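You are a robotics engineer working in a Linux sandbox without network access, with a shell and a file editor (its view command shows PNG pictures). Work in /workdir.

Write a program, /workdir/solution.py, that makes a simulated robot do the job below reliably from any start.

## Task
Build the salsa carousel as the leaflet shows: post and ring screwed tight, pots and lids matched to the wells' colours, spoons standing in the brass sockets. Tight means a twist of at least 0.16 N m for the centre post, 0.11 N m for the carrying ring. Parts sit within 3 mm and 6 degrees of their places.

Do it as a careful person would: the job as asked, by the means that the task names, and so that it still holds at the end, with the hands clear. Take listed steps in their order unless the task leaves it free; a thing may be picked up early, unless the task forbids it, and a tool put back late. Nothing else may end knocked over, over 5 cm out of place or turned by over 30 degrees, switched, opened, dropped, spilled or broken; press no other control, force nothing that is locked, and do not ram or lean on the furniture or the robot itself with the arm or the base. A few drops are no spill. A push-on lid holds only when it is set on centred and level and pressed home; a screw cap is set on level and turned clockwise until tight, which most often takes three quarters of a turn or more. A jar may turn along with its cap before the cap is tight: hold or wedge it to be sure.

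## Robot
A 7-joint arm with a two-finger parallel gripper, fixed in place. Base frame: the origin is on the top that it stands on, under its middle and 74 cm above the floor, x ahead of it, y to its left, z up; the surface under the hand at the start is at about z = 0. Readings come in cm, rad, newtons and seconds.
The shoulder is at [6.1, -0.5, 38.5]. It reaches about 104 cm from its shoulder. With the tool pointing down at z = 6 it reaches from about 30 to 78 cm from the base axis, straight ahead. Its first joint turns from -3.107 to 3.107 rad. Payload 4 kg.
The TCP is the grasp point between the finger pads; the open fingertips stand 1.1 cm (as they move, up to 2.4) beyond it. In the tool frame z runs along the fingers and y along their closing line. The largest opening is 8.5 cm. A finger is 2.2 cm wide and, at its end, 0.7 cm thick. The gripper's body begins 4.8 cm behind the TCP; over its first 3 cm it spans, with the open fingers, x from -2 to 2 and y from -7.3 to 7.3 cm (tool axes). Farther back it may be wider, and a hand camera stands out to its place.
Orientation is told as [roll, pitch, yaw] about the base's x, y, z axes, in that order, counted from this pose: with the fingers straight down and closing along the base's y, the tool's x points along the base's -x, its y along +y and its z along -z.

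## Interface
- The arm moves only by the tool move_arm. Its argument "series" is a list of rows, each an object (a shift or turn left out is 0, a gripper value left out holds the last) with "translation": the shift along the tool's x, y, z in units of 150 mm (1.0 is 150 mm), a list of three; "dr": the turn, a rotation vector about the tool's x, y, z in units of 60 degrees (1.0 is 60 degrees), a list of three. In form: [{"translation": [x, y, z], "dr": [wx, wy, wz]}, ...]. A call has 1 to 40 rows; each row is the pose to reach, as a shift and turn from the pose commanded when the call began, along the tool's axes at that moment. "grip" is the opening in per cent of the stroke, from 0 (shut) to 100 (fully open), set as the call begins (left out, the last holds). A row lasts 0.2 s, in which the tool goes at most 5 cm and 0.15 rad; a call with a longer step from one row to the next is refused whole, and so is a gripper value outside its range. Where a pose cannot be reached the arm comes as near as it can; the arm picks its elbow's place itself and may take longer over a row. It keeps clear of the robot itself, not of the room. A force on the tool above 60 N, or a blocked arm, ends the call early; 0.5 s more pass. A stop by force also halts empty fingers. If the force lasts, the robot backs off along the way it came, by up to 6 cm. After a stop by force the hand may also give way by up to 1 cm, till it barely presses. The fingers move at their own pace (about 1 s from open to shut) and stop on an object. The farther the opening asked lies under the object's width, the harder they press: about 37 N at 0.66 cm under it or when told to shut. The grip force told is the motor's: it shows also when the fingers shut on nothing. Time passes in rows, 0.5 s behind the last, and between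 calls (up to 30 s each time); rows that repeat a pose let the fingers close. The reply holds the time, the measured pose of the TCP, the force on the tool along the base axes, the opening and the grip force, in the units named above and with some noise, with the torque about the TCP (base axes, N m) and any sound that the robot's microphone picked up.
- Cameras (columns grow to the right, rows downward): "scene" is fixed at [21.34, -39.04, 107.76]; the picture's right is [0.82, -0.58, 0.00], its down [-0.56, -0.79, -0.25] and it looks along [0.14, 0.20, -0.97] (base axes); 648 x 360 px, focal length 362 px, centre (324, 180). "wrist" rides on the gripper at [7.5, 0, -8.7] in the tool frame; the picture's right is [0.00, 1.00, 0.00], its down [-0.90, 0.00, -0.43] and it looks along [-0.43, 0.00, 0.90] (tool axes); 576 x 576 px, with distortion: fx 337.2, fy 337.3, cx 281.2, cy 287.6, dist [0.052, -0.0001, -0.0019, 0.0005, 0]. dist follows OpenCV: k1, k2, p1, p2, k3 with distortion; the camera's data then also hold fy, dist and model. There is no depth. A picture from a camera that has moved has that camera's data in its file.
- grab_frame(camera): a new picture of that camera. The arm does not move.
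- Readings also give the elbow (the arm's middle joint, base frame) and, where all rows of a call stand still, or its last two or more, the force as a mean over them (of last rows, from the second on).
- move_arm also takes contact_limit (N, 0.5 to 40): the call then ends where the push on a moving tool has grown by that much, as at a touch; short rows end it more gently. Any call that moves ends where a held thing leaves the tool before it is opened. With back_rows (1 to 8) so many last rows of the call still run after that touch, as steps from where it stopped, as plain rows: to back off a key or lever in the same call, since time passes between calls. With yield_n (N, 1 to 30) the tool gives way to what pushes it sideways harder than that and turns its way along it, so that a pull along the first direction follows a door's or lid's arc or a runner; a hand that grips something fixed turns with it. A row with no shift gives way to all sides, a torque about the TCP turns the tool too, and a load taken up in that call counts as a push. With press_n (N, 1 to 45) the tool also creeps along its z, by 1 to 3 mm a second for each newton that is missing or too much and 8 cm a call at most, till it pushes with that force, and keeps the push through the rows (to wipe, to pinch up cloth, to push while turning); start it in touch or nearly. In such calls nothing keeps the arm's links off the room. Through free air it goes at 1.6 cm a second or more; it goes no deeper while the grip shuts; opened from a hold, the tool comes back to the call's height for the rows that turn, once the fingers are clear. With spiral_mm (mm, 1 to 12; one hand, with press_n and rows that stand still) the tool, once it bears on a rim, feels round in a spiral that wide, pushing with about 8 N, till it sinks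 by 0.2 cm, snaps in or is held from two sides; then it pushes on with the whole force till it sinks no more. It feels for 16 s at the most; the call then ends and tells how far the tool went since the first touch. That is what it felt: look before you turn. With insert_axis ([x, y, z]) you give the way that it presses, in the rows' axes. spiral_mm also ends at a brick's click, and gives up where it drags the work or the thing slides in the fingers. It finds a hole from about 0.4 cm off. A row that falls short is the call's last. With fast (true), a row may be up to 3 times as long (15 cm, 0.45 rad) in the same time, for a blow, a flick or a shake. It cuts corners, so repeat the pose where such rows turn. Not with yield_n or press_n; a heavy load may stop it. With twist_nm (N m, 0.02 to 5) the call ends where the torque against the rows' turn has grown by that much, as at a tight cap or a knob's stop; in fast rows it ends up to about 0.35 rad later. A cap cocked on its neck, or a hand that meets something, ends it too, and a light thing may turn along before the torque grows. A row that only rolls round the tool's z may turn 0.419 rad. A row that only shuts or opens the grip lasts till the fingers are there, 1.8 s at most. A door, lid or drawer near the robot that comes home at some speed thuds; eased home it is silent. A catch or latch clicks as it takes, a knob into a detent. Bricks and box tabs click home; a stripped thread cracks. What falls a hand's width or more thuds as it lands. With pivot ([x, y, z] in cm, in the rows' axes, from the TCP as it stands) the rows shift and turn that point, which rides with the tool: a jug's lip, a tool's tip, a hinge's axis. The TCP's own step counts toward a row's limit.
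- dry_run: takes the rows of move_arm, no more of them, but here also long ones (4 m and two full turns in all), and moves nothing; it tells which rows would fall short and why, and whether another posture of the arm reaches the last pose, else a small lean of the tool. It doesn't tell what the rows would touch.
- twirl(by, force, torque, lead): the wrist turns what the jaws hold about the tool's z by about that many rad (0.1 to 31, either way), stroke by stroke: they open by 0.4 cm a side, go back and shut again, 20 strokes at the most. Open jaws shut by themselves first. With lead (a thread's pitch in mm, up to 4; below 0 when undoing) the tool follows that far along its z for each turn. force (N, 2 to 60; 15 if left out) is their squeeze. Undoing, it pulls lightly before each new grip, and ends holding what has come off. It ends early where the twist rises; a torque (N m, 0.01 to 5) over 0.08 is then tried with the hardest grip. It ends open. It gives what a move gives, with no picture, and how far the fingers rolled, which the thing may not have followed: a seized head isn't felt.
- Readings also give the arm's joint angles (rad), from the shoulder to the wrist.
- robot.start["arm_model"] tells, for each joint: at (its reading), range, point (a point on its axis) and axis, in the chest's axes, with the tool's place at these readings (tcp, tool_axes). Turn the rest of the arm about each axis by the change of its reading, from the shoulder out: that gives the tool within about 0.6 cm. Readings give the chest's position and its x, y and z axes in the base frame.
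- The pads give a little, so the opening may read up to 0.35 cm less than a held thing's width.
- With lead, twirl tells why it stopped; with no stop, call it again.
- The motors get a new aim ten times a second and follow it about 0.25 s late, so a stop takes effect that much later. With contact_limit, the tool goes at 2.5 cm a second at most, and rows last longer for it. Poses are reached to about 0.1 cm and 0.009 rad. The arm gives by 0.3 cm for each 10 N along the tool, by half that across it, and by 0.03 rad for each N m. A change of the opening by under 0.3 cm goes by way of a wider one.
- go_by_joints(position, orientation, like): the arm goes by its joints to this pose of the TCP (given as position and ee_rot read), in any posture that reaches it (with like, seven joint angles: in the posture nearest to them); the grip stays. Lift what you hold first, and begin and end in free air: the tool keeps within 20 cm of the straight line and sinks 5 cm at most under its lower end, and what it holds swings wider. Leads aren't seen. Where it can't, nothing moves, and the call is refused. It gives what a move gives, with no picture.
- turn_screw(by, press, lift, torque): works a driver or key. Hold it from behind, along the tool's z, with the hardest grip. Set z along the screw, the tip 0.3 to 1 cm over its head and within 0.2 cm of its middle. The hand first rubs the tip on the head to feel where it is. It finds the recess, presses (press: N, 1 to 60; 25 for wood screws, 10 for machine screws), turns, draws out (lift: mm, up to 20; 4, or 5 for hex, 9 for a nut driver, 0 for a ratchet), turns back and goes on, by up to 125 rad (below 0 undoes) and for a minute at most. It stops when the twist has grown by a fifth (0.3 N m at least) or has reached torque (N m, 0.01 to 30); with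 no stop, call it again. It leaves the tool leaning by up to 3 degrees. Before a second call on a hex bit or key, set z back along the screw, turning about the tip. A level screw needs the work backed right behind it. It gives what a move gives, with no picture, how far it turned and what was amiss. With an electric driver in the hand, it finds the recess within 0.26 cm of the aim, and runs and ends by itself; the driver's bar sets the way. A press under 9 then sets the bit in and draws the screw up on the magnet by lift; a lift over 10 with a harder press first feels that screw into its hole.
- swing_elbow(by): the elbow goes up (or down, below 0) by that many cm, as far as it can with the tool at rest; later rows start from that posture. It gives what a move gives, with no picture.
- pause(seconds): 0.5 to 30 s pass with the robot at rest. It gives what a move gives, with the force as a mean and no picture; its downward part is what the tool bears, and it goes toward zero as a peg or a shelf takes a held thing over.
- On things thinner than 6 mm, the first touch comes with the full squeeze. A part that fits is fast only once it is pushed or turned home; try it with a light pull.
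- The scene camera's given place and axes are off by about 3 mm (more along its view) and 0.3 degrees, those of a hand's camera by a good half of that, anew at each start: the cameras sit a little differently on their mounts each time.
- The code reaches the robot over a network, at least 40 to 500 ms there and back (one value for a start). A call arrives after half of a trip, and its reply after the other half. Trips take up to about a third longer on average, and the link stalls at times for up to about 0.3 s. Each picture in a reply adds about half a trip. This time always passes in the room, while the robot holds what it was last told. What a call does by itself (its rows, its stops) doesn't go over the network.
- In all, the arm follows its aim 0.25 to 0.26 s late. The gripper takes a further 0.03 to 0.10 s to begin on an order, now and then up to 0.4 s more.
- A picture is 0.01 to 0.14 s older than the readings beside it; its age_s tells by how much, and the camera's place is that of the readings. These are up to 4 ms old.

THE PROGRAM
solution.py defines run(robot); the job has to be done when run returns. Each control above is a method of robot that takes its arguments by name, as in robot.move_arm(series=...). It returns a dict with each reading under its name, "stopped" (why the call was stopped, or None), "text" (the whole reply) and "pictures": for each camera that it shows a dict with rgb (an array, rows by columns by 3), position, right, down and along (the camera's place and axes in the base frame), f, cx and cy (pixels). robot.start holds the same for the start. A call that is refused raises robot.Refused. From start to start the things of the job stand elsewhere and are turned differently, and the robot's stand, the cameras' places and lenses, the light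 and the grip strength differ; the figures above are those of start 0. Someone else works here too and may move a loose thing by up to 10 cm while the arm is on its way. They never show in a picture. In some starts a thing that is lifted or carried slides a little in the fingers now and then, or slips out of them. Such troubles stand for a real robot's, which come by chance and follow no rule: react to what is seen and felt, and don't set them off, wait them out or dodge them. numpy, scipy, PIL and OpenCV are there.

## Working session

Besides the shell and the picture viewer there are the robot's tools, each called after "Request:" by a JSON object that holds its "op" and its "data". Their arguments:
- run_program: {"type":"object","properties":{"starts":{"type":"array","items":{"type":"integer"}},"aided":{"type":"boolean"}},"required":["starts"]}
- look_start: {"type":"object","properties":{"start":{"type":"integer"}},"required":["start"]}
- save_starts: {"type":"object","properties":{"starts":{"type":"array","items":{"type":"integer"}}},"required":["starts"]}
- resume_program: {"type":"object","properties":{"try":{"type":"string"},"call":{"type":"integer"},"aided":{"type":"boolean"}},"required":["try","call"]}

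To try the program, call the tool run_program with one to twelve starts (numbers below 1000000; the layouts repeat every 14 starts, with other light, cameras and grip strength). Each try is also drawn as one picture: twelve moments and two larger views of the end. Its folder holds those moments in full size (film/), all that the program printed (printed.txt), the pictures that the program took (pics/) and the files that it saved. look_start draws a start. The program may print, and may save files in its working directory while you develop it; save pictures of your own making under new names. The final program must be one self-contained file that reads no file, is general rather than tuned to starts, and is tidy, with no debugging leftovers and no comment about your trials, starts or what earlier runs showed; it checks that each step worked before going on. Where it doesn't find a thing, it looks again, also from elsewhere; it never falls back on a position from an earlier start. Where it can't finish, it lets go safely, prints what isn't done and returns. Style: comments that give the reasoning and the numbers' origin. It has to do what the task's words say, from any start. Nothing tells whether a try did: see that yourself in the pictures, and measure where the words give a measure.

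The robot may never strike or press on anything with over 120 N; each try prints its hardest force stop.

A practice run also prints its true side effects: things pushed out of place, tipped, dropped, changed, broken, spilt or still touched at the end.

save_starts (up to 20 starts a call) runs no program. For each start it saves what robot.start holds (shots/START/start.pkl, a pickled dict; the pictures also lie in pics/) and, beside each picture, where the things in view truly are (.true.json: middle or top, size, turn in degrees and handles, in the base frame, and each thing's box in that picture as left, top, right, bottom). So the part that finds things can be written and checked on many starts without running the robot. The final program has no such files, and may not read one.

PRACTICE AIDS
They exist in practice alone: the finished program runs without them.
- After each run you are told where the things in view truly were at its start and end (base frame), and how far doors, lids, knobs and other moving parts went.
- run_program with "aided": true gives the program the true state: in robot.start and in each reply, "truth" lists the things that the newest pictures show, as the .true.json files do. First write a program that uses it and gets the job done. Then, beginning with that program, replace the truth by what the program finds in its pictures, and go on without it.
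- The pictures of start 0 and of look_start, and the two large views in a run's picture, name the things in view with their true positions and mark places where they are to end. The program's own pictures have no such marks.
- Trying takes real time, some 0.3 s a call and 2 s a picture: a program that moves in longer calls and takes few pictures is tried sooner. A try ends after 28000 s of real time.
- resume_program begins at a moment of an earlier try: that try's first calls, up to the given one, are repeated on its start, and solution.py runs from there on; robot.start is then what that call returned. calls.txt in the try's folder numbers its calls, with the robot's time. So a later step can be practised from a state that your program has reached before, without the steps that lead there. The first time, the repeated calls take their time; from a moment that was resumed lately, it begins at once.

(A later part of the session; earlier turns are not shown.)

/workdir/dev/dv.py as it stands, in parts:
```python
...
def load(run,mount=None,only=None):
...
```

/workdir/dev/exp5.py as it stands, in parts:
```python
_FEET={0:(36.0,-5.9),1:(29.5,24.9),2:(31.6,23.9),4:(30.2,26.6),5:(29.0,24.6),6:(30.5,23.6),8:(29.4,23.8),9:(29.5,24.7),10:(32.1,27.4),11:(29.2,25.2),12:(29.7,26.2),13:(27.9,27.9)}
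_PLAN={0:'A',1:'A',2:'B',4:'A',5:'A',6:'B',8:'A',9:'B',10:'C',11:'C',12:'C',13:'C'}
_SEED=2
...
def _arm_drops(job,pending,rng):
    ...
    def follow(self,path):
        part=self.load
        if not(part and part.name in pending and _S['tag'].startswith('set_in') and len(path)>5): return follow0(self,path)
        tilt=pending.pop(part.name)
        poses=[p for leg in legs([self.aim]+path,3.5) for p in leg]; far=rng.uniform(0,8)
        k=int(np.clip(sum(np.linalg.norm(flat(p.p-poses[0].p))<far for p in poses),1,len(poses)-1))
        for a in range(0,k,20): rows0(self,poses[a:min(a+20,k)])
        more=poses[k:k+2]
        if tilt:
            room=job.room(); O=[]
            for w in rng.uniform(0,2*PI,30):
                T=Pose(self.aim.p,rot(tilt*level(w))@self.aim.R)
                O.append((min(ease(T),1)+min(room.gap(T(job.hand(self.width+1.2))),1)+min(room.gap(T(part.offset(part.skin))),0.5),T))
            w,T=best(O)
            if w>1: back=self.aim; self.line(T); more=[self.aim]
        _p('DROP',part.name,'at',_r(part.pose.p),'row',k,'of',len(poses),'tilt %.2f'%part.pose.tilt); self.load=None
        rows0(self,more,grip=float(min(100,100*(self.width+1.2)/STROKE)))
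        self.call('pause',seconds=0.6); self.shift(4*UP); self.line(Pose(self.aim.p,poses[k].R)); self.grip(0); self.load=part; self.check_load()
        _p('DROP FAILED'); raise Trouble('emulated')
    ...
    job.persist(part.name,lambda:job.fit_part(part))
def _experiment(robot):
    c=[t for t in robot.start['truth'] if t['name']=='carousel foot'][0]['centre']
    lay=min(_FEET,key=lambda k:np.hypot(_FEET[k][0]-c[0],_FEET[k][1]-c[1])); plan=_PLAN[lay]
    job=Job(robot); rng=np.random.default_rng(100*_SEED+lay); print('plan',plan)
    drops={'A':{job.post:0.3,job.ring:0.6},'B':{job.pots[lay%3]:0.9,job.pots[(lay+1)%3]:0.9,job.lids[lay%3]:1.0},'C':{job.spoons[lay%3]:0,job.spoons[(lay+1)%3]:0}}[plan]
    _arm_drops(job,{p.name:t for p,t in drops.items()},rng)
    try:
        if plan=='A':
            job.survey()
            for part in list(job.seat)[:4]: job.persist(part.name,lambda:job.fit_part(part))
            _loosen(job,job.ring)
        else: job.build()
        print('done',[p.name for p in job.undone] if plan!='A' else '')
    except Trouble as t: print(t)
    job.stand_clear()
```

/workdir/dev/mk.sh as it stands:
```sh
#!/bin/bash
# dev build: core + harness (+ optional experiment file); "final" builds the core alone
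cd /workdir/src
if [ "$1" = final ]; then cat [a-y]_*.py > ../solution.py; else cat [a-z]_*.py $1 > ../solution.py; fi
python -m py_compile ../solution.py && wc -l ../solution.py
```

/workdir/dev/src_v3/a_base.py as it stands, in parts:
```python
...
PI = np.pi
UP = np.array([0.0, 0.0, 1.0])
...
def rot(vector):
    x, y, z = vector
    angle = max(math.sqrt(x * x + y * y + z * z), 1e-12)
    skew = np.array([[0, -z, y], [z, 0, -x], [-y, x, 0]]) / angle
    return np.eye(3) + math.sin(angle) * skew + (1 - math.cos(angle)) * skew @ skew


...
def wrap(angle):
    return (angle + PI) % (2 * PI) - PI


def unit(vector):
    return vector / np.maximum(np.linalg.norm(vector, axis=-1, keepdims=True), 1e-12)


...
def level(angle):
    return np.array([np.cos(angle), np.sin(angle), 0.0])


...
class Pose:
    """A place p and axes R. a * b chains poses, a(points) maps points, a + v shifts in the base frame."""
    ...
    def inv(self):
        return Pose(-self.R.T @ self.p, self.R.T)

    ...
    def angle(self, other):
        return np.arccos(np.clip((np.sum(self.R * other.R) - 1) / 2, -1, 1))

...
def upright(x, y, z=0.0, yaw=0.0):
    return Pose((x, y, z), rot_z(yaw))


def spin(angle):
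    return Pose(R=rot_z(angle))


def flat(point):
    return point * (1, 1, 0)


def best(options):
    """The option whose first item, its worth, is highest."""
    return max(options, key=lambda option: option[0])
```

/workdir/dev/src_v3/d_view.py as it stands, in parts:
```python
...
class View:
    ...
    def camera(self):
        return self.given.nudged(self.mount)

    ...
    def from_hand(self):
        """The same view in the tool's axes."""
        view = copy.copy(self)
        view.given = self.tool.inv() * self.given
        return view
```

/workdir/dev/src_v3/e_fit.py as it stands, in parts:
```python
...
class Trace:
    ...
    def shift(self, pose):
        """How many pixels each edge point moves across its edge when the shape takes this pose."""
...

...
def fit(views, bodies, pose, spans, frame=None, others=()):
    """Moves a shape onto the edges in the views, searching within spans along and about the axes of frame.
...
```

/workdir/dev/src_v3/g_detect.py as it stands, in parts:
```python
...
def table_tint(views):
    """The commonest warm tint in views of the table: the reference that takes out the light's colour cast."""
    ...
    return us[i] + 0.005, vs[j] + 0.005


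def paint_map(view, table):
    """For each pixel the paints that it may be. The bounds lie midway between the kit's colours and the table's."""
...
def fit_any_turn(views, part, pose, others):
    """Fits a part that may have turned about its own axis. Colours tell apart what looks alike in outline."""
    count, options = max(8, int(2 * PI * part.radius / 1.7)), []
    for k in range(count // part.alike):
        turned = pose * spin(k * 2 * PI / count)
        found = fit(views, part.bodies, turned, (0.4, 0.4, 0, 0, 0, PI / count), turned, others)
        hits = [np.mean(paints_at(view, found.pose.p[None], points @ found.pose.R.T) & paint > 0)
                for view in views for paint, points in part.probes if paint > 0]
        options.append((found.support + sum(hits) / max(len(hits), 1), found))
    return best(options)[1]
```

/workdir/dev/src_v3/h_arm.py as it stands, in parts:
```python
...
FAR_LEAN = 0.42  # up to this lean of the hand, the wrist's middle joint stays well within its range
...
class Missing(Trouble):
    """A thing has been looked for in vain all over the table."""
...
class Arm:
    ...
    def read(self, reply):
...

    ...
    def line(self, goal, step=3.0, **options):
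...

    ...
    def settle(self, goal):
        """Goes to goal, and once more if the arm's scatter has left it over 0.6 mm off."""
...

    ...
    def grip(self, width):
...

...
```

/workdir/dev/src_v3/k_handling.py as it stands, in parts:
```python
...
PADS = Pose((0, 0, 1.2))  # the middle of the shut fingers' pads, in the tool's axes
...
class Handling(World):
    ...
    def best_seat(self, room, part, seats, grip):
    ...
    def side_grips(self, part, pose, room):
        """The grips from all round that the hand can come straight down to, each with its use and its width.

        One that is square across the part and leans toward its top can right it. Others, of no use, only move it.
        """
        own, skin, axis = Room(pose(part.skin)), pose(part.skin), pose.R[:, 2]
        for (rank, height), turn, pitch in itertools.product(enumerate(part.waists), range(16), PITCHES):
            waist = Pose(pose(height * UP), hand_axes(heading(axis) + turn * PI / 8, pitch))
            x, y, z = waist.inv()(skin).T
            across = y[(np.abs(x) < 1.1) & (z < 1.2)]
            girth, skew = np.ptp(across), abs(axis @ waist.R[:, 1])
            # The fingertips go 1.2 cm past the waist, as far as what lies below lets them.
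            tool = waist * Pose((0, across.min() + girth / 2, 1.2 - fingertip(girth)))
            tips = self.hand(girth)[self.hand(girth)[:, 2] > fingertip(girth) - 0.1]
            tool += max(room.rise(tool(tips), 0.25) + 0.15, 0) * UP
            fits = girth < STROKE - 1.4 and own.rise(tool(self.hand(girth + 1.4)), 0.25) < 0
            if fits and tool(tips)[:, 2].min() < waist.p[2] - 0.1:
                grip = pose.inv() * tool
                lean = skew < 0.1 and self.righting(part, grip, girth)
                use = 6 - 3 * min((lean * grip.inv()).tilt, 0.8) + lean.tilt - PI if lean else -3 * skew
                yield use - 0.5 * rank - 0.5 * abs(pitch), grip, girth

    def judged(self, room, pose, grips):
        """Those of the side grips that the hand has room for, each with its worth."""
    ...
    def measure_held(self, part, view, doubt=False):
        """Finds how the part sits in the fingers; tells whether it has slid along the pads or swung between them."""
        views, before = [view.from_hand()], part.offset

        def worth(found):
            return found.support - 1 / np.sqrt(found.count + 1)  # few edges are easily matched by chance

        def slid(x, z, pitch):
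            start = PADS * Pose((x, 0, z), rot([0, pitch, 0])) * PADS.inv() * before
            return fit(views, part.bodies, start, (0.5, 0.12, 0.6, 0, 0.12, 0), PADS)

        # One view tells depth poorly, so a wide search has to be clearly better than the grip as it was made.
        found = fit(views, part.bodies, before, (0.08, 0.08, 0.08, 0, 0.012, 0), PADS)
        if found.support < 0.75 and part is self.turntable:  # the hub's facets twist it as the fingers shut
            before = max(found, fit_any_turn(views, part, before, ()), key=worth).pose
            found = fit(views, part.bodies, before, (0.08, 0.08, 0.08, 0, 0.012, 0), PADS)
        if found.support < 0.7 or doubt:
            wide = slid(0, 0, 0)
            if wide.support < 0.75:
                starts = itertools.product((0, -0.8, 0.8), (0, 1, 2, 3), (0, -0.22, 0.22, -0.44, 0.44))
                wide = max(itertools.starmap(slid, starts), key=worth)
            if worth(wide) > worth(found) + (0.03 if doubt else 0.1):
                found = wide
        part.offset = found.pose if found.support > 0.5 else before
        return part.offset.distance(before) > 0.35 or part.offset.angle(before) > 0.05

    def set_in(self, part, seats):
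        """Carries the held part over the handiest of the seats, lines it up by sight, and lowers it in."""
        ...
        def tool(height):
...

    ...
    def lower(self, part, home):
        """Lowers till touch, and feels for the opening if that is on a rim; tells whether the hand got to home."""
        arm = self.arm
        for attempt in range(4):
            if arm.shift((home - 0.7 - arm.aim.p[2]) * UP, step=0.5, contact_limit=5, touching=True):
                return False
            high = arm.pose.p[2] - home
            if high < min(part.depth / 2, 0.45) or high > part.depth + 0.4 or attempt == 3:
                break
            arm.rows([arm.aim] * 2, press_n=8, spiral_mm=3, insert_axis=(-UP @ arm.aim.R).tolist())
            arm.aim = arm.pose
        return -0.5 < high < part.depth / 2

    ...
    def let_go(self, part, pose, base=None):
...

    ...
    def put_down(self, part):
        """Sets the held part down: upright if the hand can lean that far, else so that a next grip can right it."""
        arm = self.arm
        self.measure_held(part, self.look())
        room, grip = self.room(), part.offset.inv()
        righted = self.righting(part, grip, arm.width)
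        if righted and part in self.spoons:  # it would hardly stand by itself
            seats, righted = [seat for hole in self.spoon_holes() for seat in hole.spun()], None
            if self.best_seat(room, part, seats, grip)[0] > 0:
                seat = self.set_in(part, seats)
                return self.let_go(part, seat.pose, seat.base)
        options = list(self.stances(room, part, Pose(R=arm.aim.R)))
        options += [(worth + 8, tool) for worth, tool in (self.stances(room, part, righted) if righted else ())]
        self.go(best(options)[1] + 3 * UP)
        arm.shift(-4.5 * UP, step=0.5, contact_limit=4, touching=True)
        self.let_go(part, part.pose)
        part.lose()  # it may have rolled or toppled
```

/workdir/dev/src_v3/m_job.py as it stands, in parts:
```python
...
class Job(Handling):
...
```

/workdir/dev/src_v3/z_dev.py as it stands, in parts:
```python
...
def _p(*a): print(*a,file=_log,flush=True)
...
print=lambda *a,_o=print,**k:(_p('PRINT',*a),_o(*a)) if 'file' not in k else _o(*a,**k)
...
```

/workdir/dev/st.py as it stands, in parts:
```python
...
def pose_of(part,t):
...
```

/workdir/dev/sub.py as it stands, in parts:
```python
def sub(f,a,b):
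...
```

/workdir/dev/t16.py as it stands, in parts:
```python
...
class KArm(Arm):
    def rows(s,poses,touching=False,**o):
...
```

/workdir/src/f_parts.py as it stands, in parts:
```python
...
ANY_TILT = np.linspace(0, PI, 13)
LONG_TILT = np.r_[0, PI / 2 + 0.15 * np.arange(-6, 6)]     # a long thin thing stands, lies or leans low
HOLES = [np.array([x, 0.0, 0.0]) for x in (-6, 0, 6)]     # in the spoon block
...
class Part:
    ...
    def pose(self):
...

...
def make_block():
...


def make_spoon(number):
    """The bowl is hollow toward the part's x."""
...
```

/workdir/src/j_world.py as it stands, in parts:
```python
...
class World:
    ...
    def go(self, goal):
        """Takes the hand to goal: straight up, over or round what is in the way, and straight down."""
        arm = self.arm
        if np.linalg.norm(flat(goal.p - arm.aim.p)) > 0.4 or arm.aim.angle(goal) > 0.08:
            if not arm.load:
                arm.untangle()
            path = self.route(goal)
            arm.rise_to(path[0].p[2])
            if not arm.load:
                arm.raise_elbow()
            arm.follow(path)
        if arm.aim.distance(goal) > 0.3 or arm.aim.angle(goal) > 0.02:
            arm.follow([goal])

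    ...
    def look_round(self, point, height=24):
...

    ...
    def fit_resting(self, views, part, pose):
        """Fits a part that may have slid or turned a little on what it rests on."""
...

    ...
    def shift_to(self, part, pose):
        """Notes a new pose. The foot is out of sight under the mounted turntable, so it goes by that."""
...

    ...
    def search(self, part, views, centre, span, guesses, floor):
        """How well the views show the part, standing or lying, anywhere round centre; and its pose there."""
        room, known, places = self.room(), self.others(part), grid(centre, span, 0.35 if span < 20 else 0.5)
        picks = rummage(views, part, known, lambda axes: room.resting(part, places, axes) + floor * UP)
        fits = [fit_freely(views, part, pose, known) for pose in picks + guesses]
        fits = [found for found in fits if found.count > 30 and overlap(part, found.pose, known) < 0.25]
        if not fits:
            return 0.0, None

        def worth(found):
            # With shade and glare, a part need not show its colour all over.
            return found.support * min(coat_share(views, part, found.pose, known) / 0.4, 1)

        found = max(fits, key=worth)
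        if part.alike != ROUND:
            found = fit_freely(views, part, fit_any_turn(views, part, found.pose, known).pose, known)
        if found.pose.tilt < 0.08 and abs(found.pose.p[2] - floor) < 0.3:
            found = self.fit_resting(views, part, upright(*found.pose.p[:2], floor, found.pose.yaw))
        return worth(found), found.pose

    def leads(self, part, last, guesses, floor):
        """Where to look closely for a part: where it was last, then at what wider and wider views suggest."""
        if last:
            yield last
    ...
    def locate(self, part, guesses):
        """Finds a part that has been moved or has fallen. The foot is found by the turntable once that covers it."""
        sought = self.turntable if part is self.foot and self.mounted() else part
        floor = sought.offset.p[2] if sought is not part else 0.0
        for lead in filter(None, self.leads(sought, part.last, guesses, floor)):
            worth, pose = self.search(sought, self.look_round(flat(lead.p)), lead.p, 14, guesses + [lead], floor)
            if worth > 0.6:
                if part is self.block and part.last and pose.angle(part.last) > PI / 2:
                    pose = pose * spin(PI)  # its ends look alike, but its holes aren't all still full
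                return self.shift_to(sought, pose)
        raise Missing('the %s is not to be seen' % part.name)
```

```bash
cd /workdir; grep -n "TAKE spoon 2" -A22 runs/020_start41/log.txt | grep -n "look\|confirm" | head -8 | cut -c1-150; cd dev; cat > t17.py <<'E'
from st import *
import re
# spoons' turn, from the hover view and from between the fingers
for run in sys.argv[1:]:
    V=load(run,only=lambda n:'take_spoon' in n)
    sp=make_spoon(1)
    for n,v in V.items():
        T=[t for t in v.truth if t['name']=='salsa spoon' and t['tilt']<3]
        if not T: continue
        t=min(T,key=lambda t:np.linalg.norm(t['centre'][:2]-v.tool.p[:2])); P=pose_of(sp,t)
        v.paints=paint_map(v,table_tint([v])); b=[t for t in v.truth if t['name']=='spoon block']
        blk=make_block(); O=[(blk.bodies,pose_of(blk,b[0]))] if b else []
        R=[fit([v],sp.bodies,P*spin(k*PI/4),(0.4,0.4,0,0,0,PI/8),P,O) for k in range(8)]
        print(run[4:],n[:3],'z %.0f'%(v.tool.p[2]-P.p[2]),' '.join('%.2f/%d'%(r.support,r.count) for r in R),'' if np.argmax([r.support for r in R])==0 else 'WRONG %d'%np.degrees(wrap(max(R,key=lambda r:r.support).pose.yaw-P.yaw)))
E
OMP_NUM_THREADS=1 python t17.py 020_start41 020_start53 018_start14 018_start15 018_start16
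```

```text
5:588-  c 437 look
6:589-  confirm spoon 2  0.89/192 0.89/53 0.43/66 (10 fits)  [54.53,37.54,0.6] err [0.03,-0.06,0.0] yaw -0.2 tilt 0.0/0  
8:591-  c 439 look
9:592-  confirm spoon 2  0.90/194 0.90/194 0.52/58 (10 fits)  [54.53,37.54,0.6] err [0.03,-0.06,0.0] yaw -0.0 tilt 0.0/0  
12:595-  c 442 look
13:596-  confirm spoon 2  0.80/145 0.80/145 0.50/71 (10 fits)  [54.65,37.61,0.6] err [0.15,0.01,0.0] yaw -87.0 tilt 0.0/0  
17:600-  c 446 look
18:601-  confirm spoon 2  0.74/247 0.85/60 0.47/63 (10 fits)  [54.58,37.53,0.6] err [0.08,-0.07,0.0] yaw -0.2 tilt 0.0/0  
start41 415 z 18 0.89/54 0.48/66 0.40/67 0.58/67 0.68/69 0.49/60 0.43/59 0.53/58 
start41 417 z 18 0.88/54 0.46/66 0.50/68 0.53/67 0.67/56 0.56/59 0.48/60 0.53/58 
start41 420 z 11 0.81/73 0.51/87 0.62/68 0.62/83 0.70/74 0.53/76 0.69/63 0.56/76 
start41 437 z 18 0.92/53 0.51/65 0.44/68 0.47/66 0.78/53 0.52/57 0.49/60 0.53/58 
start41 439 z 18 0.89/53 0.50/66 0.40/67 0.51/63 0.69/53 0.59/50 0.53/60 0.53/57 
start41 442 z 11 0.77/74 0.55/89 0.58/68 0.55/68 0.52/92 0.51/73 0.67/60 0.52/72 
start41 446 z 18 0.85/60 0.52/56 0.56/65 0.49/66 0.50/68 0.43/65 0.65/54 0.56/57 
start41 453 z 18 0.92/53 0.46/64 0.42/68 0.51/66 0.74/53 0.58/57 0.44/60 0.54/58 
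start41 456 z 11 0.75/74 0.57/80 0.59/70 0.57/75 0.54/76 0.54/73 0.63/63 0.56/72 
start41 488 z 9 1.00/28 1.00/28 1.00/28 1.00/28 1.00/28 1.00/28 1.00/28 1.00/28 
start41 491 z 2 0.00/0 0.00/0 0.00/0 0.00/0 0.00/0 0.00/0 0.00/0 0.00/0 
start41 516 z 18 0.82/55 0.54/54 0.54/47 0.61/64 0.50/63 0.54/62 0.54/48 0.47/47 
start41 536 z 12 0.74/19 0.56/22 0.45/16 0.64/6 0.51/25 0.65/20 0.65/18 0.51/19 
start41 539 z 5 0.00/0 0.00/0 0.00/0 0.00/0 0.00/0 0.00/0 0.00/0 0.00/0 
start41 564 z 9 0.81/70 0.80/70 0.78/70 0.78/71 0.83/70 0.86/71 0.76/77 0.84/78 WRONG -151
start41 567 z 2 1.00/4 1.00/4 1.00/4 1.00/4 1.00/4 1.00/4 1.00/4 1.00/4 
start41 586 z 18 0.93/50 0.38/65 0.36/67 0.45/65 0.56/63 0.48/50 0.35/59 0.43/59 
start41 589 z 11 0.78/74 0.43/89 0.53/70 0.52/87 0.52/74 0.51/76 0.51/65 0.46/73 
start41 606 z 18 0.95/42 0.33/52 0.36/53 0.37/51 0.73/40 0.54/37 0.38/44 0.48/37 
start41 608 z 18 0.91/42 0.35/52 0.34/53 0.38/50 0.76/40 0.54/37 0.46/45 0.46/37 
start41 611 z 11 0.73/59 0.39/75 0.37/49 0.47/70 0.54/59 0.45/58 0.45/51 0.45/55 
start41 643 z 5 0.53/69 0.49/68 0.51/69 0.50/68 0.50/68 0.50/68 0.54/71 0.52/69 WRONG -75
start41 646 z -2 0.21/9 0.21/9 0.21/9 0.21/9 0.21/9 0.21/9 0.21/9 0.21/9 WRONG 85
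start41 825 z 6 0.00/0 0.00/0 0.00/0 0.00/0 0.00/0 0.00/0 0.00/0 0.00/0 
start41 828 z -1 0.00/0 0.00/0 0.00/0 0.00/0 0.00/0 0.00/0 0.00/0 0.00/0 
start41 867 z 18 0.77/95 0.53/81 0.55/90 0.61/86 0.63/82 0.53/98 0.50/96 0.56/97 
start41 871 z 18 0.87/65 0.68/68 0.72/71 0.60/64 0.64/65 0.57/78 0.57/78 0.64/78 
start41 874 z 11 0.74/89 0.60/80 0.64/76 0.61/87 0.69/106 0.62/96 0.63/81 0.56/97 
start53 494 z 18 0.93/53 0.46/64 0.54/66 0.60/67 0.66/52 0.48/58 0.50/60 0.55/52 
start53 498 z 18 0.96/53 0.52/56 0.57/58 0.63/50 0.80/54 0.56/64 0.47/66 0.47/65 
start53 501 z 11 0.84/73 0.65/74 0.66/62 0.63/73 0.68/90 0.61/86 0.65/65 0.60/85 
start53 529 z 18 0.94/64 0.57/67 0.59/70 0.67/66 0.75/63 0.57/74 0.52/75 0.48/74 
start53 532 z 11 0.88/88 0.66/83 0.73/77 0.61/86 0.65/105 0.59/94 0.70/80 0.53/92 
start53 548 z 18 0.95/69 0.48/65 0.45/66 0.62/65 0.78/53 0.58/56 0.50/60 0.56/52 
start53 551 z 18 0.95/53 0.42/63 0.41/67 0.58/62 0.68/53 0.62/49 0.50/58 0.47/58 
start53 554 z 11 0.85/72 0.60/74 0.66/68 0.61/90 0.63/91 0.61/71 0.64/62 0.60/73 
start53 572 z 18 0.93/53 0.49/66 0.45/66 0.53/65 0.64/53 0.53/57 0.51/59 0.50/56 
start53 575 z 18 0.95/53 0.48/67 0.43/66 0.43/63 0.84/52 0.53/53 0.55/59 0.49/56 
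start53 578 z 11 0.91/73 0.52/73 0.66/64 0.63/90 0.69/74 0.57/74 0.70/61 0.61/71 
start53 607 z 18 0.91/64 0.50/73 0.47/75 0.59/75 0.75/63 0.58/68 0.54/69 0.50/68 
start53 610 z 11 0.80/87 0.54/101 0.63/79 0.58/104 0.66/86 0.55/86 0.64/74 0.61/86 
start14 410 z 18 0.97/53 0.57/69 0.44/67 0.52/63 0.67/53 0.61/50 0.53/59 0.51/58 
start14 413 z 11 0.92/74 0.59/88 0.65/67 0.50/80 0.74/74 0.56/75 0.74/62 0.65/69 
start14 432 z 18 0.88/66 0.60/80 0.47/81 0.60/81 0.72/82 0.62/71 0.60/73 0.63/71 
start14 435 z 11 0.93/83 0.61/89 0.68/71 0.60/98 0.65/101 0.61/88 0.76/74 0.66/89 
start14 452 z 18 0.87/53 0.44/64 0.48/67 0.61/66 0.63/53 0.56/50 0.48/59 0.60/54 
start14 455 z 11 0.92/73 0.53/90 0.65/67 0.56/85 0.69/75 0.59/70 0.67/62 0.59/72 
start15 459 z 18 0.78/52 0.44/63 0.47/65 0.46/65 0.75/52 0.58/53 0.47/57 0.60/53 
start15 463 z 18 0.98/53 0.60/56 0.56/59 0.73/50 0.65/53 0.67/68 0.44/66 0.48/65 
start15 466 z 11 0.88/73 0.59/70 0.71/62 0.64/72 0.69/90 0.58/92 0.67/66 0.62/92 
start15 483 z 18 0.96/53 0.53/63 0.41/67 0.60/63 0.71/54 0.55/57 0.51/58 0.60/57 
start15 485 z 18 0.95/53 0.55/63 0.46/65 0.52/65 0.69/52 0.66/49 0.50/59 0.52/57 
start15 488 z 11 0.85/73 0.61/78 0.65/70 0.65/86 0.69/72 0.71/62 0.68/61 0.64/67 
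start15 505 z 18 0.88/66 0.50/70 0.45/74 0.52/70 0.64/66 0.50/80 0.39/81 0.53/80 
start15 509 z 18 0.93/82 0.64/82 0.55/82 0.63/78 0.80/66 0.63/71 0.60/74 0.59/73 
start15 512 z 11 0.90/83 0.65/104 0.66/74 0.60/85 0.67/83 0.67/79 0.71/73 0.70/72 
start16 421 z 18 0.84/66 0.51/79 0.49/81 0.54/77 0.66/66 0.56/69 0.47/73 0.54/72 
start16 425 z 18 0.85/66 0.73/64 0.62/72 0.60/71 0.71/66 0.65/80 0.56/83 0.59/77 
start16 428 z 11 0.84/100 0.71/83 0.78/75 0.63/82 0.71/83 0.69/99 0.70/74 0.66/99 
start16 447 z 18 0.86/37 0.35/51 0.26/54 0.48/51 0.41/41 0.47/39 0.41/41 0.43/37 
start16 450 z 18 0.92/66 0.62/78 0.52/81 0.64/80 0.66/82 0.60/73 0.59/74 0.63/70 
start16 453 z 11 0.90/83 0.54/90 0.69/76 0.61/80 0.57/99 0.57/86 0.69/71 0.63/84 
start16 473 z 18 0.88/68 0.52/68 0.50/73 0.51/71 0.69/66 0.53/78 0.51/82 0.64/82 
start16 477 z 18 0.93/53 0.40/66 0.43/66 0.52/67 0.57/53 0.54/50 0.55/57 0.49/58 
start16 480 z 11 0.85/71 0.53/92 0.61/62 0.57/73 0.63/90 0.66/65 0.59/60 0.54/71 
```

```bash
cd /workdir; grep -h "  search " runs/018_*/log.txt runs/019_*/log.txt runs/020_*/log.txt | sed 's/ *search //; s/  .*worth/ /' | awk '{k=$2; if ($1=="spoon" && $2!="block") k="spoon"; if($1=="turntable"){k="tt"; w=$2; t=$NF} else {w=$3; t=$NF}; a[k]=a[k]" "w"("t")"} END{for(k in a) print k, a[k]}' | cut -c1-900
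```

```text
block  0.41(2) 0.27(3) 0.39(1) 0.48(0) 0.41(3) 0.39(2) 0.47(2) 0.45(5) 0.59(0) 0.64(3)
lid  0.89(0) 0.97(0) 0.96(0) 0.47(43) 0.79(4) 0.52(160) 0.28(109) 0.19(93) 0.57(16) 0.85(0) 0.89(1) 0.84(0) 0.75(0) 0.63(129) 0.97(0) 0.87(0)
ring  0.84(13) 0.74(10) 0.74(17) 0.81(0) 0.89(102) 0.79(0) 0.69(0) 0.84(4) 0.75(0) 0.90(102) 0.86(102) 0.73(0) 0.73(0) 0.83(103) 0.80(0) 0.75(97) 0.87(102) 0.88(102) 0.84(0) 0.77(95) 0.93(94) 0.85(102) 0.84(0)
pot  0.73(0) 0.75(0) 0.58(69) 0.64(72) 0.59(156) 0.67(69) 0.62(175) 0.79(11) 0.70(0) 0.68(0) 0.82(0) 0.78(1) 0.79(0) 0.61(95) 0.80(0) 0.59(149) 0.74(154) 0.63(166) 0.86(0) 0.80(71) 0.80(73) 0.81(72) 0.20(2) 0.35(10) 0.90(0) 0.73(68) 0.22(147) 0.38(0) 0.20(161) 0.46(0) 0.21(145) 0.19(160) 0.45(6) 0.76(0) 0.33(6) 0.42(10) 0.38(151) 0.37(5) 0.39(160) 0.34(4) 0.42(8) 0.37(157) 0.38(4) 0.37(160) 0.26(2) 0.36(5) 0.36(167) 0.45(179) 0.36(173) 0.25(8) 0.36(2) 0.36(177) 0.33(2) 0.34(178)
spoon  0.74(0) 0.57(91) 0.66(89) 0.59(89) 0.55(89) 0.84(89) 0.83(89) 0.82(89) 0.82(90) 0.85(90) 0.86(89) 0.84(90) 0.86(87) 0.90(89) 0.90(90) 0.89(90) 0.90(90) 0.91(89) 0.73(1) 0.85(0) 0.78(87) 0.86(90) 0.83(89) 0.89(88) 0.81(90) 0.83(0) 0.80(0) 0.82(0) 0.86(0) 0.84(90) 0.67(89) 0.05(89) 0.51(79) 0.54(89) 0.59(91) 0.44(6) 0.47(73) 0.53(78) 0.51(81) 0.59(91) 0.49(90)
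post  0.88(0) 0.37(64) 0.46(91) 0.42(48) 0.42(105) 0.78(0) 0.92(91) 0.90(91) 0.72(0) 0.73(0) 0.96(91) 0.91(91) 0.78(0) 0.83(0)
tt  0.94(0) 0.93(0) 0.88(0) 0.33(20) 0.47(17) 0.36(16) 0.19(4) 0.93(0) 0.93(11) 0.43(17) 0.52(16) 0.40(16) 0.45(15)
```

```bash
cd /workdir/dev; cat > /tmp/p.py <<'E'
from sub import sub
sub('f_parts.py',"LONG_TILT = np.r_[0, PI / 2 + 0.15 * np.arange(-6, 6)]     # a long thin thing stands, lies or leans low",
 "LONG_TILT = np.r_[0, PI / 2 + 0.15 * np.arange(-9, 6)]     # a long thin thing hardly stands on its head")
sub('g_detect.py',"options.append((found.support + sum(hits) / max(len(hits), 1), found))",
 "options.append((found.support + sum(hits) / max(len(hits), 1) + 0.04 * (k == 0), found))  # in doubt, as it was")
sub('j_world.py',"""            found = self.fit_resting(views, part, upright(*found.pose.p[:2], floor, found.pose.yaw))
        return""","""            found = self.fit_resting(views, part, upright(*found.pose.p[:2], floor, found.pose.yaw))
        axis = found.pose.R[:, 2]
        if part in self.spoons and abs(axis[2]) < 0.07 and found.pose.p[2] < 0.9:  # then its handle lies flat
            lying = Pose(flat(found.pose.p) + 0.5 * UP, rot(np.cross(axis, unit(flat(axis)))) @ found.pose.R)
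            found = self.fit_resting(views, part, lying)
        return""")
sub('j_world.py',"""        for lead in filter(None, self.leads(sought, part.last, guesses, floor)):
            worth, pose = self.search(sought, self.look_round(flat(lead.p)), lead.p, 14, guesses + [lead], floor)
            if worth > 0.6:
                if part is self.block and part.last and pose.angle(part.last) > PI / 2:
                    pose = pose * spin(PI)  # its ends look alike, but its holes aren't all still full
                return self.shift_to(sought, pose)
        raise Missing('the %s is not to be seen' % part.name)
""","""        options = [(0.6, None)]  # wood grain and other things' edges can bear out about that much of any shape
        for lead in filter(None, self.leads(sought, part.last, guesses, floor)):
            options.append(self.search(sought, self.look_round(flat(lead.p)), lead.p, 14, guesses + [lead], floor))
            if options[-1][0] > 0.68:
                break
        pose = best(options)[1]
        if not pose:
            raise Missing('the %s is not to be seen' % part.name)
        if part is self.block and part.last and pose.angle(part.last) > PI / 2:
            pose = pose * spin(PI)  # its ends look alike, but its holes aren't all still full
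        self.shift_to(sought, pose)
""")
sub('k_handling.py',"""                use = 6 - 3 * min((lean * grip.inv()).tilt, 0.8) + lean.tilt - PI if lean else -3 * skew
                yield use - 0.5 * rank - 0.5 * abs(pitch), grip, girth
""","""                use = 6 - 3 * min((lean * grip.inv()).tilt, 0.8) + lean.tilt - PI if lean else -3 * skew
                in_view = grip.R[2, 0] < 0  # the camera is on the side of the part's foot
                yield use + in_view - 0.5 * rank - 0.5 * abs(pitch), grip, girth
""")
sub('k_handling.py',"""        views, before = [view.from_hand()], part.offset

""","""        views, before = [view.from_hand()], part.offset
        if part.tilts is LONG_TILT and abs(unit(before(part.middle) - self.arm.camera.p) @ before.R[:, 2]) > 0.96:
            return False  # seen end on, it shows too little

""")
sub('k_handling.py',"""        arm = self.arm
        for attempt in range(4):
            if arm.shift((home - 0.7""","""        arm, above = self.arm, self.arm.aim
        for attempt in range(4):
            if arm.shift((home - 0.7""")
sub('k_handling.py',"""            arm.rows([arm.aim] * 2, press_n=8, spiral_mm=3, insert_axis=(-UP @ arm.aim.R).tolist())
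            arm.aim = arm.pose
""","""            if above.tilt < PI - FAR_LEAN:  # held from the side, it would swing away under a steady push
                arm.line(above)
                arm.settle(above + 0.18 * level(attempt * 2 * PI / 3))
            else:
                arm.rows([arm.aim] * 2, press_n=8, spiral_mm=3, insert_axis=(-UP @ arm.aim.R).tolist())
                arm.aim = arm.pose
""")
sub('k_handling.py',"""            if self.best_seat(room, part, seats, grip)[0] > 0:
                seat = self.set_in(part, seats)
                return self.let_go(part, seat.pose, seat.base)
""","""            try:
                if self.best_seat(room, part, seats, grip)[0] > 0:
                    seat = self.set_in(part, seats)
                    return self.let_go(part, seat.pose, seat.base)
            except Trouble:  # if it is still in the hand, it goes on the table after all, for a fresh grip
                if not arm.load:
                    raise
""")
E
python /tmp/p.py; cat t16.py; python - <<'E'
import numpy as np
cam=np.array([7.5,0,-8.7])
for p,a in (([-3.2,0,6.4],[0.7,0,-0.71]),([-2.46,0,6.85],[0.6,0,-0.8]),([0,0,10.9],[0,0,-1]),([-2.63,0,10.57],[0.247,0,-0.969]),([2.63,0,10.57],[-0.247,0,-0.969]),([-4.19,0,5.72],[0.709,0,-0.705])):
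    for m in 5.6,4.77:
        d=np.array(p)+m*np.array(a)-cam; print(p,a,abs(d@a)/np.linalg.norm(d))
d=np.array([0,0,7.2-4.77])-cam; print(d[2]/np.linalg.norm(d))
E
```

```text
# kinematic benchmark of the stand-up chain for fallen parts
from st import *
import time,copy
RUNS=sorted(os.path.basename(r) for r in glob.glob('/workdir/runs/018_*'))
def layouts():
    f='/workdir/dev/layouts.pkl'
    if not os.path.exists(f):
        L={}
        for r in RUNS:
            job=surveyed(r); L[r]=dict(bench=job.bench,poses={p.name:(p.pose.p,p.pose.R) for p in [job.leaflet]+job.laid_out})
        pickle.dump(L,open(f,'wb'))
    return pickle.load(open(f,'rb'))
class KArm(Arm):
    def rows(s,poses,touching=False,**o):
        s.worst=min([s.worst]+[ease(p) for p in poses])
        if 'contact_limit' in o and touching and s.load: 
            s.aim=s.pose=poses[-1]+1.5*UP; return False
        s.aim=s.pose=poses[-1]; s.joints=[0,0,0,0,0,1,wrist_angles(s.pose)[1]-PI]
        if 'grip' in o: s.width=max(o['grip']*STROKE/100,s.girth if o['grip']==0 else 0)
        return True
    def raise_elbow(s): pass
    def untangle(s): pass
REST={'centre post':PI/2,'carrying ring':1.78,'pot':PI/2,'lid':2.26,'spoon':PI/2}
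def kind(p): return next((k for k in REST if k in p.name),None)
def lying(part,xy,way,tilt,turn=0):
    if tilt and "ring" in part.name: turn=PI/2
    R=rot_z(way)@rot([0,tilt,0])@rot_z(turn); P=Pose((0,0,0),R); P+=np.r_[xy[:2],0]-flat(P(part.middle))-P(part.skin)[:,2].min()*UP; return P
class KJob(Job):
    def look(s,pose=None):
        if pose: s.go(pose)
    def stays(s,part): return True
    def confirm(s,*a): pass
    def measure_held(s,*a): return False
    def lower(s,part,home): s.arm.shift((home-s.arm.aim.p[2])*UP); return True
    def approach(s,part,grip,back):
        G=[g for g in s.G if g[1] is grip][0]; s.arm.girth=G[2]; s.log.append('%.0f/m%.1f'%(np.degrees(part.pose.tilt),s.merit(s.room(part),part.pose*grip,G[2]+1.2)))
        return Job.approach(s,part,grip,back)
    def judged(s,*a): s.G=list(Job.judged(s,*a)); return s.G
    def find_lost(s):
        for p in s.kit:
            if p.offset is None:
                P=p.last; ax=P.R[:,2]; t=0 if P.tilt<p.steady else REST[kind(p)]
                p.put(lying(p,P(p.middle),heading(ax) if t else 0,t,0 if t else P.yaw))
def make(L,upto):
    job=KJob(Fake()); job.arm.__class__=KArm; job.arm.worst=9; job.log=[]
    for p in [job.leaflet]+job.laid_out: p.put(Pose(*L['poses'][p.name]))
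    for spoon,hole in zip(job.spoons,HOLES): spoon.base,spoon.offset=job.block,upright(*hole[:2],0.6,PI/2)
    job.mark_bench(job.laid_out)
    for p in job.seat:
        if p.name==upto: break
        s=job.seats(p)[0]; p.put(s.pose,s.base)
    job.arm.aim=job.arm.pose=job.lookout(job.ahead)
    return job
if __name__=='__main__':
    rng=np.random.default_rng(0); N=int(sys.argv[1])
    for name in sys.argv[2:]:
        res=collections.Counter(); ex=[]; t=time.time()
        for r,L in layouts().items():
            for k in range(N):
                job=make(L,name); part=named(job,name); room=job.room(part); o=part.pose.p; way=unit(flat(job.seat[part].pose.p-o))
                for _ in range(300):
                    P=lying(part,o+way*rng.uniform(0,8)+rng.normal(0,3.5,3),rng.uniform(0,2*PI),REST[kind(part)])
                    if room.rise(P(part.skin),0.25)<0.01: break
                part.put(P)
                try: job.stand_up(part); out='ok%d'%len(job.log)
                except Trouble as e: out=str(e)[:22]
                res[out]+=1
                if not out.startswith('ok') or job.arm.worst<-0.5 or any('m-' in x for x in job.log): ex.append((r[9:],P(part.middle).round().tolist()[:2],round(np.degrees(heading(P.R[:,2]))),out,job.log,round(job.arm.worst,1)))
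        print(name,dict(res),'%.0fs'%(time.time()-t))
        for e in ex[:14]: print('   ',*e)
[-3.2, 0, 6.4] [0.7, 0, -0.71] 0.9705767238115678
[-3.2, 0, 6.4] [0.7, 0, -0.71] 0.9736103925649912
[-2.46, 0, 6.85] [0.6, 0, -0.8] 0.994400368792267
[-2.46, 0, 6.85] [0.6, 0, -0.8] 0.9950559437934585
[0, 0, 10.9] [0, 0, -1] 0.8814799700287821
[0, 0, 10.9] [0, 0, -1] 0.8923719349109205
[-2.63, 0, 10.57] [0.247, 0, -0.969] 0.9511196517504689
[-2.63, 0, 10.57] [0.247, 0, -0.969] 0.9556233610321356
[2.63, 0, 10.57] [-0.247, 0, -0.969] 0.7814093355367625
[2.63, 0, 10.57] [-0.247, 0, -0.969] 0.8013849369538778
[-4.19, 0, 5.72] [0.709, 0, -0.705] 0.9881744640116155
[-4.19, 0, 5.72] [0.709, 0, -0.705] 0.9895264621319426
0.8292889468026878Traceback (most recent call last):
  File "/tmp/p.py", line 1, in <module>
    from sub import sub
ModuleNotFoundError: No module named 'sub'
```

```bash
cd /workdir/dev; python - <<'E'
s=open('/tmp/p.py').read()
s=s.replace("abs(unit(before(part.middle) - self.arm.camera.p) @ before.R[:, 2]) > 0.96:","before.R[0, 2] > 0.45:").replace("# seen end on, it shows too little","# its top points at the camera, and it shows too little to go by")
exec(s)
E
export OMP_NUM_THREADS=1; (timeout 560 python t16.py 3 'spoon 1' 'centre post' > o0.txt 2>&1 &  timeout 560 python t16.py 2 'red pot' 'carrying ring' 'green lid' > o1.txt 2>&1; wait); cat o0.txt o1.txt
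```

```text
spoon 1 {'ok2': 22, 'ok1': 14} 159s
centre post {'ok2': 11, 'ok1': 24, 'there is no room for t': 1} 243s
    20 [19.0, 21.0] -87 there is no room for t [] 9
    22 [25.0, 36.0] -159 ok2 ['90/m-0.4', '90/m1.9'] 1.4
    24 [17.0, 31.0] -143 ok1 ['90/m0.3'] -0.9
red pot {'ok1': 23, 'ok2': 1} 140s
carrying ring {'ok1': 5, 'ok2': 19} 194s
green lid {'ok1': 5, 'ok2': 19} 196s
```

```bash
cd /workdir/dev; python - <<'E'
s=open('exp5.py').read()
s=s.replace("_PLAN={0:'A',1:'A',2:'B',4:'A',5:'A',6:'B',8:'A',9:'B',10:'C',11:'C',12:'C',13:'C'}","_PLAN={0:'S',1:'C',2:'B',4:'S',5:'C',6:'B',8:'S',9:'B',10:'C',11:'C',12:'C',13:'C'}").replace('_SEED=2','_SEED=3')
s=s.replace("far=rng.uniform(0,8)","far=rng.uniform(0,8 if pending else 28)")
s=s.replace("def _experiment(robot):",'''def _arm_slides(job,pending,rng):
    lift0=Job.lift
    def lift(self,part):
        arm=self.arm
        if part.name in pending and len(part.grips) and PI-arm.aim.tilt<FAR_LEAN:
            x,z,pitch=pending.pop(part.name); s=rng.choice([-1,1]); load=arm.load; arm.load=None
            arm.grip(arm.width+0.8); arm.line(arm.aim*PADS*Pose((s*x,0,-z),rot([0,s*pitch,0]))*PADS.inv()); arm.grip(0)
            arm.load,arm.load_width=load,arm.width; _p('SLIDE',part.name,s*x,z,s*pitch)
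        return lift0(self,part)
    Job.lift=lift
def _experiment(robot):''')
s=s.replace("'C':{job.spoons[lay%3]:0,job.spoons[(lay+1)%3]:0}}[plan]","'C':{job.spoons[lay%3]:0,job.spoons[(lay+1)%3]:0},'S':{}}[plan]\n    if plan=='S': _arm_slides(job,{p.name:(rng.uniform(0,0.3),rng.uniform(0.1,z),rng.uniform(0,0.15)) for p,z in ((job.bearing,0.4),(job.turntable,0.9),(job.post,1.2),(job.ring,0.9),(job.pots[0],1.2),(job.pots[1],1.2),(job.lids[0],0.5),(job.lids[1],0.5),(job.spoons[0],0.8),(job.spoons[1],0.8))},rng)")
open('exp6.py','w').write(s)
E
./mk.sh /workdir/dev/exp6.py
```

```text
2015 ../solution.py
```

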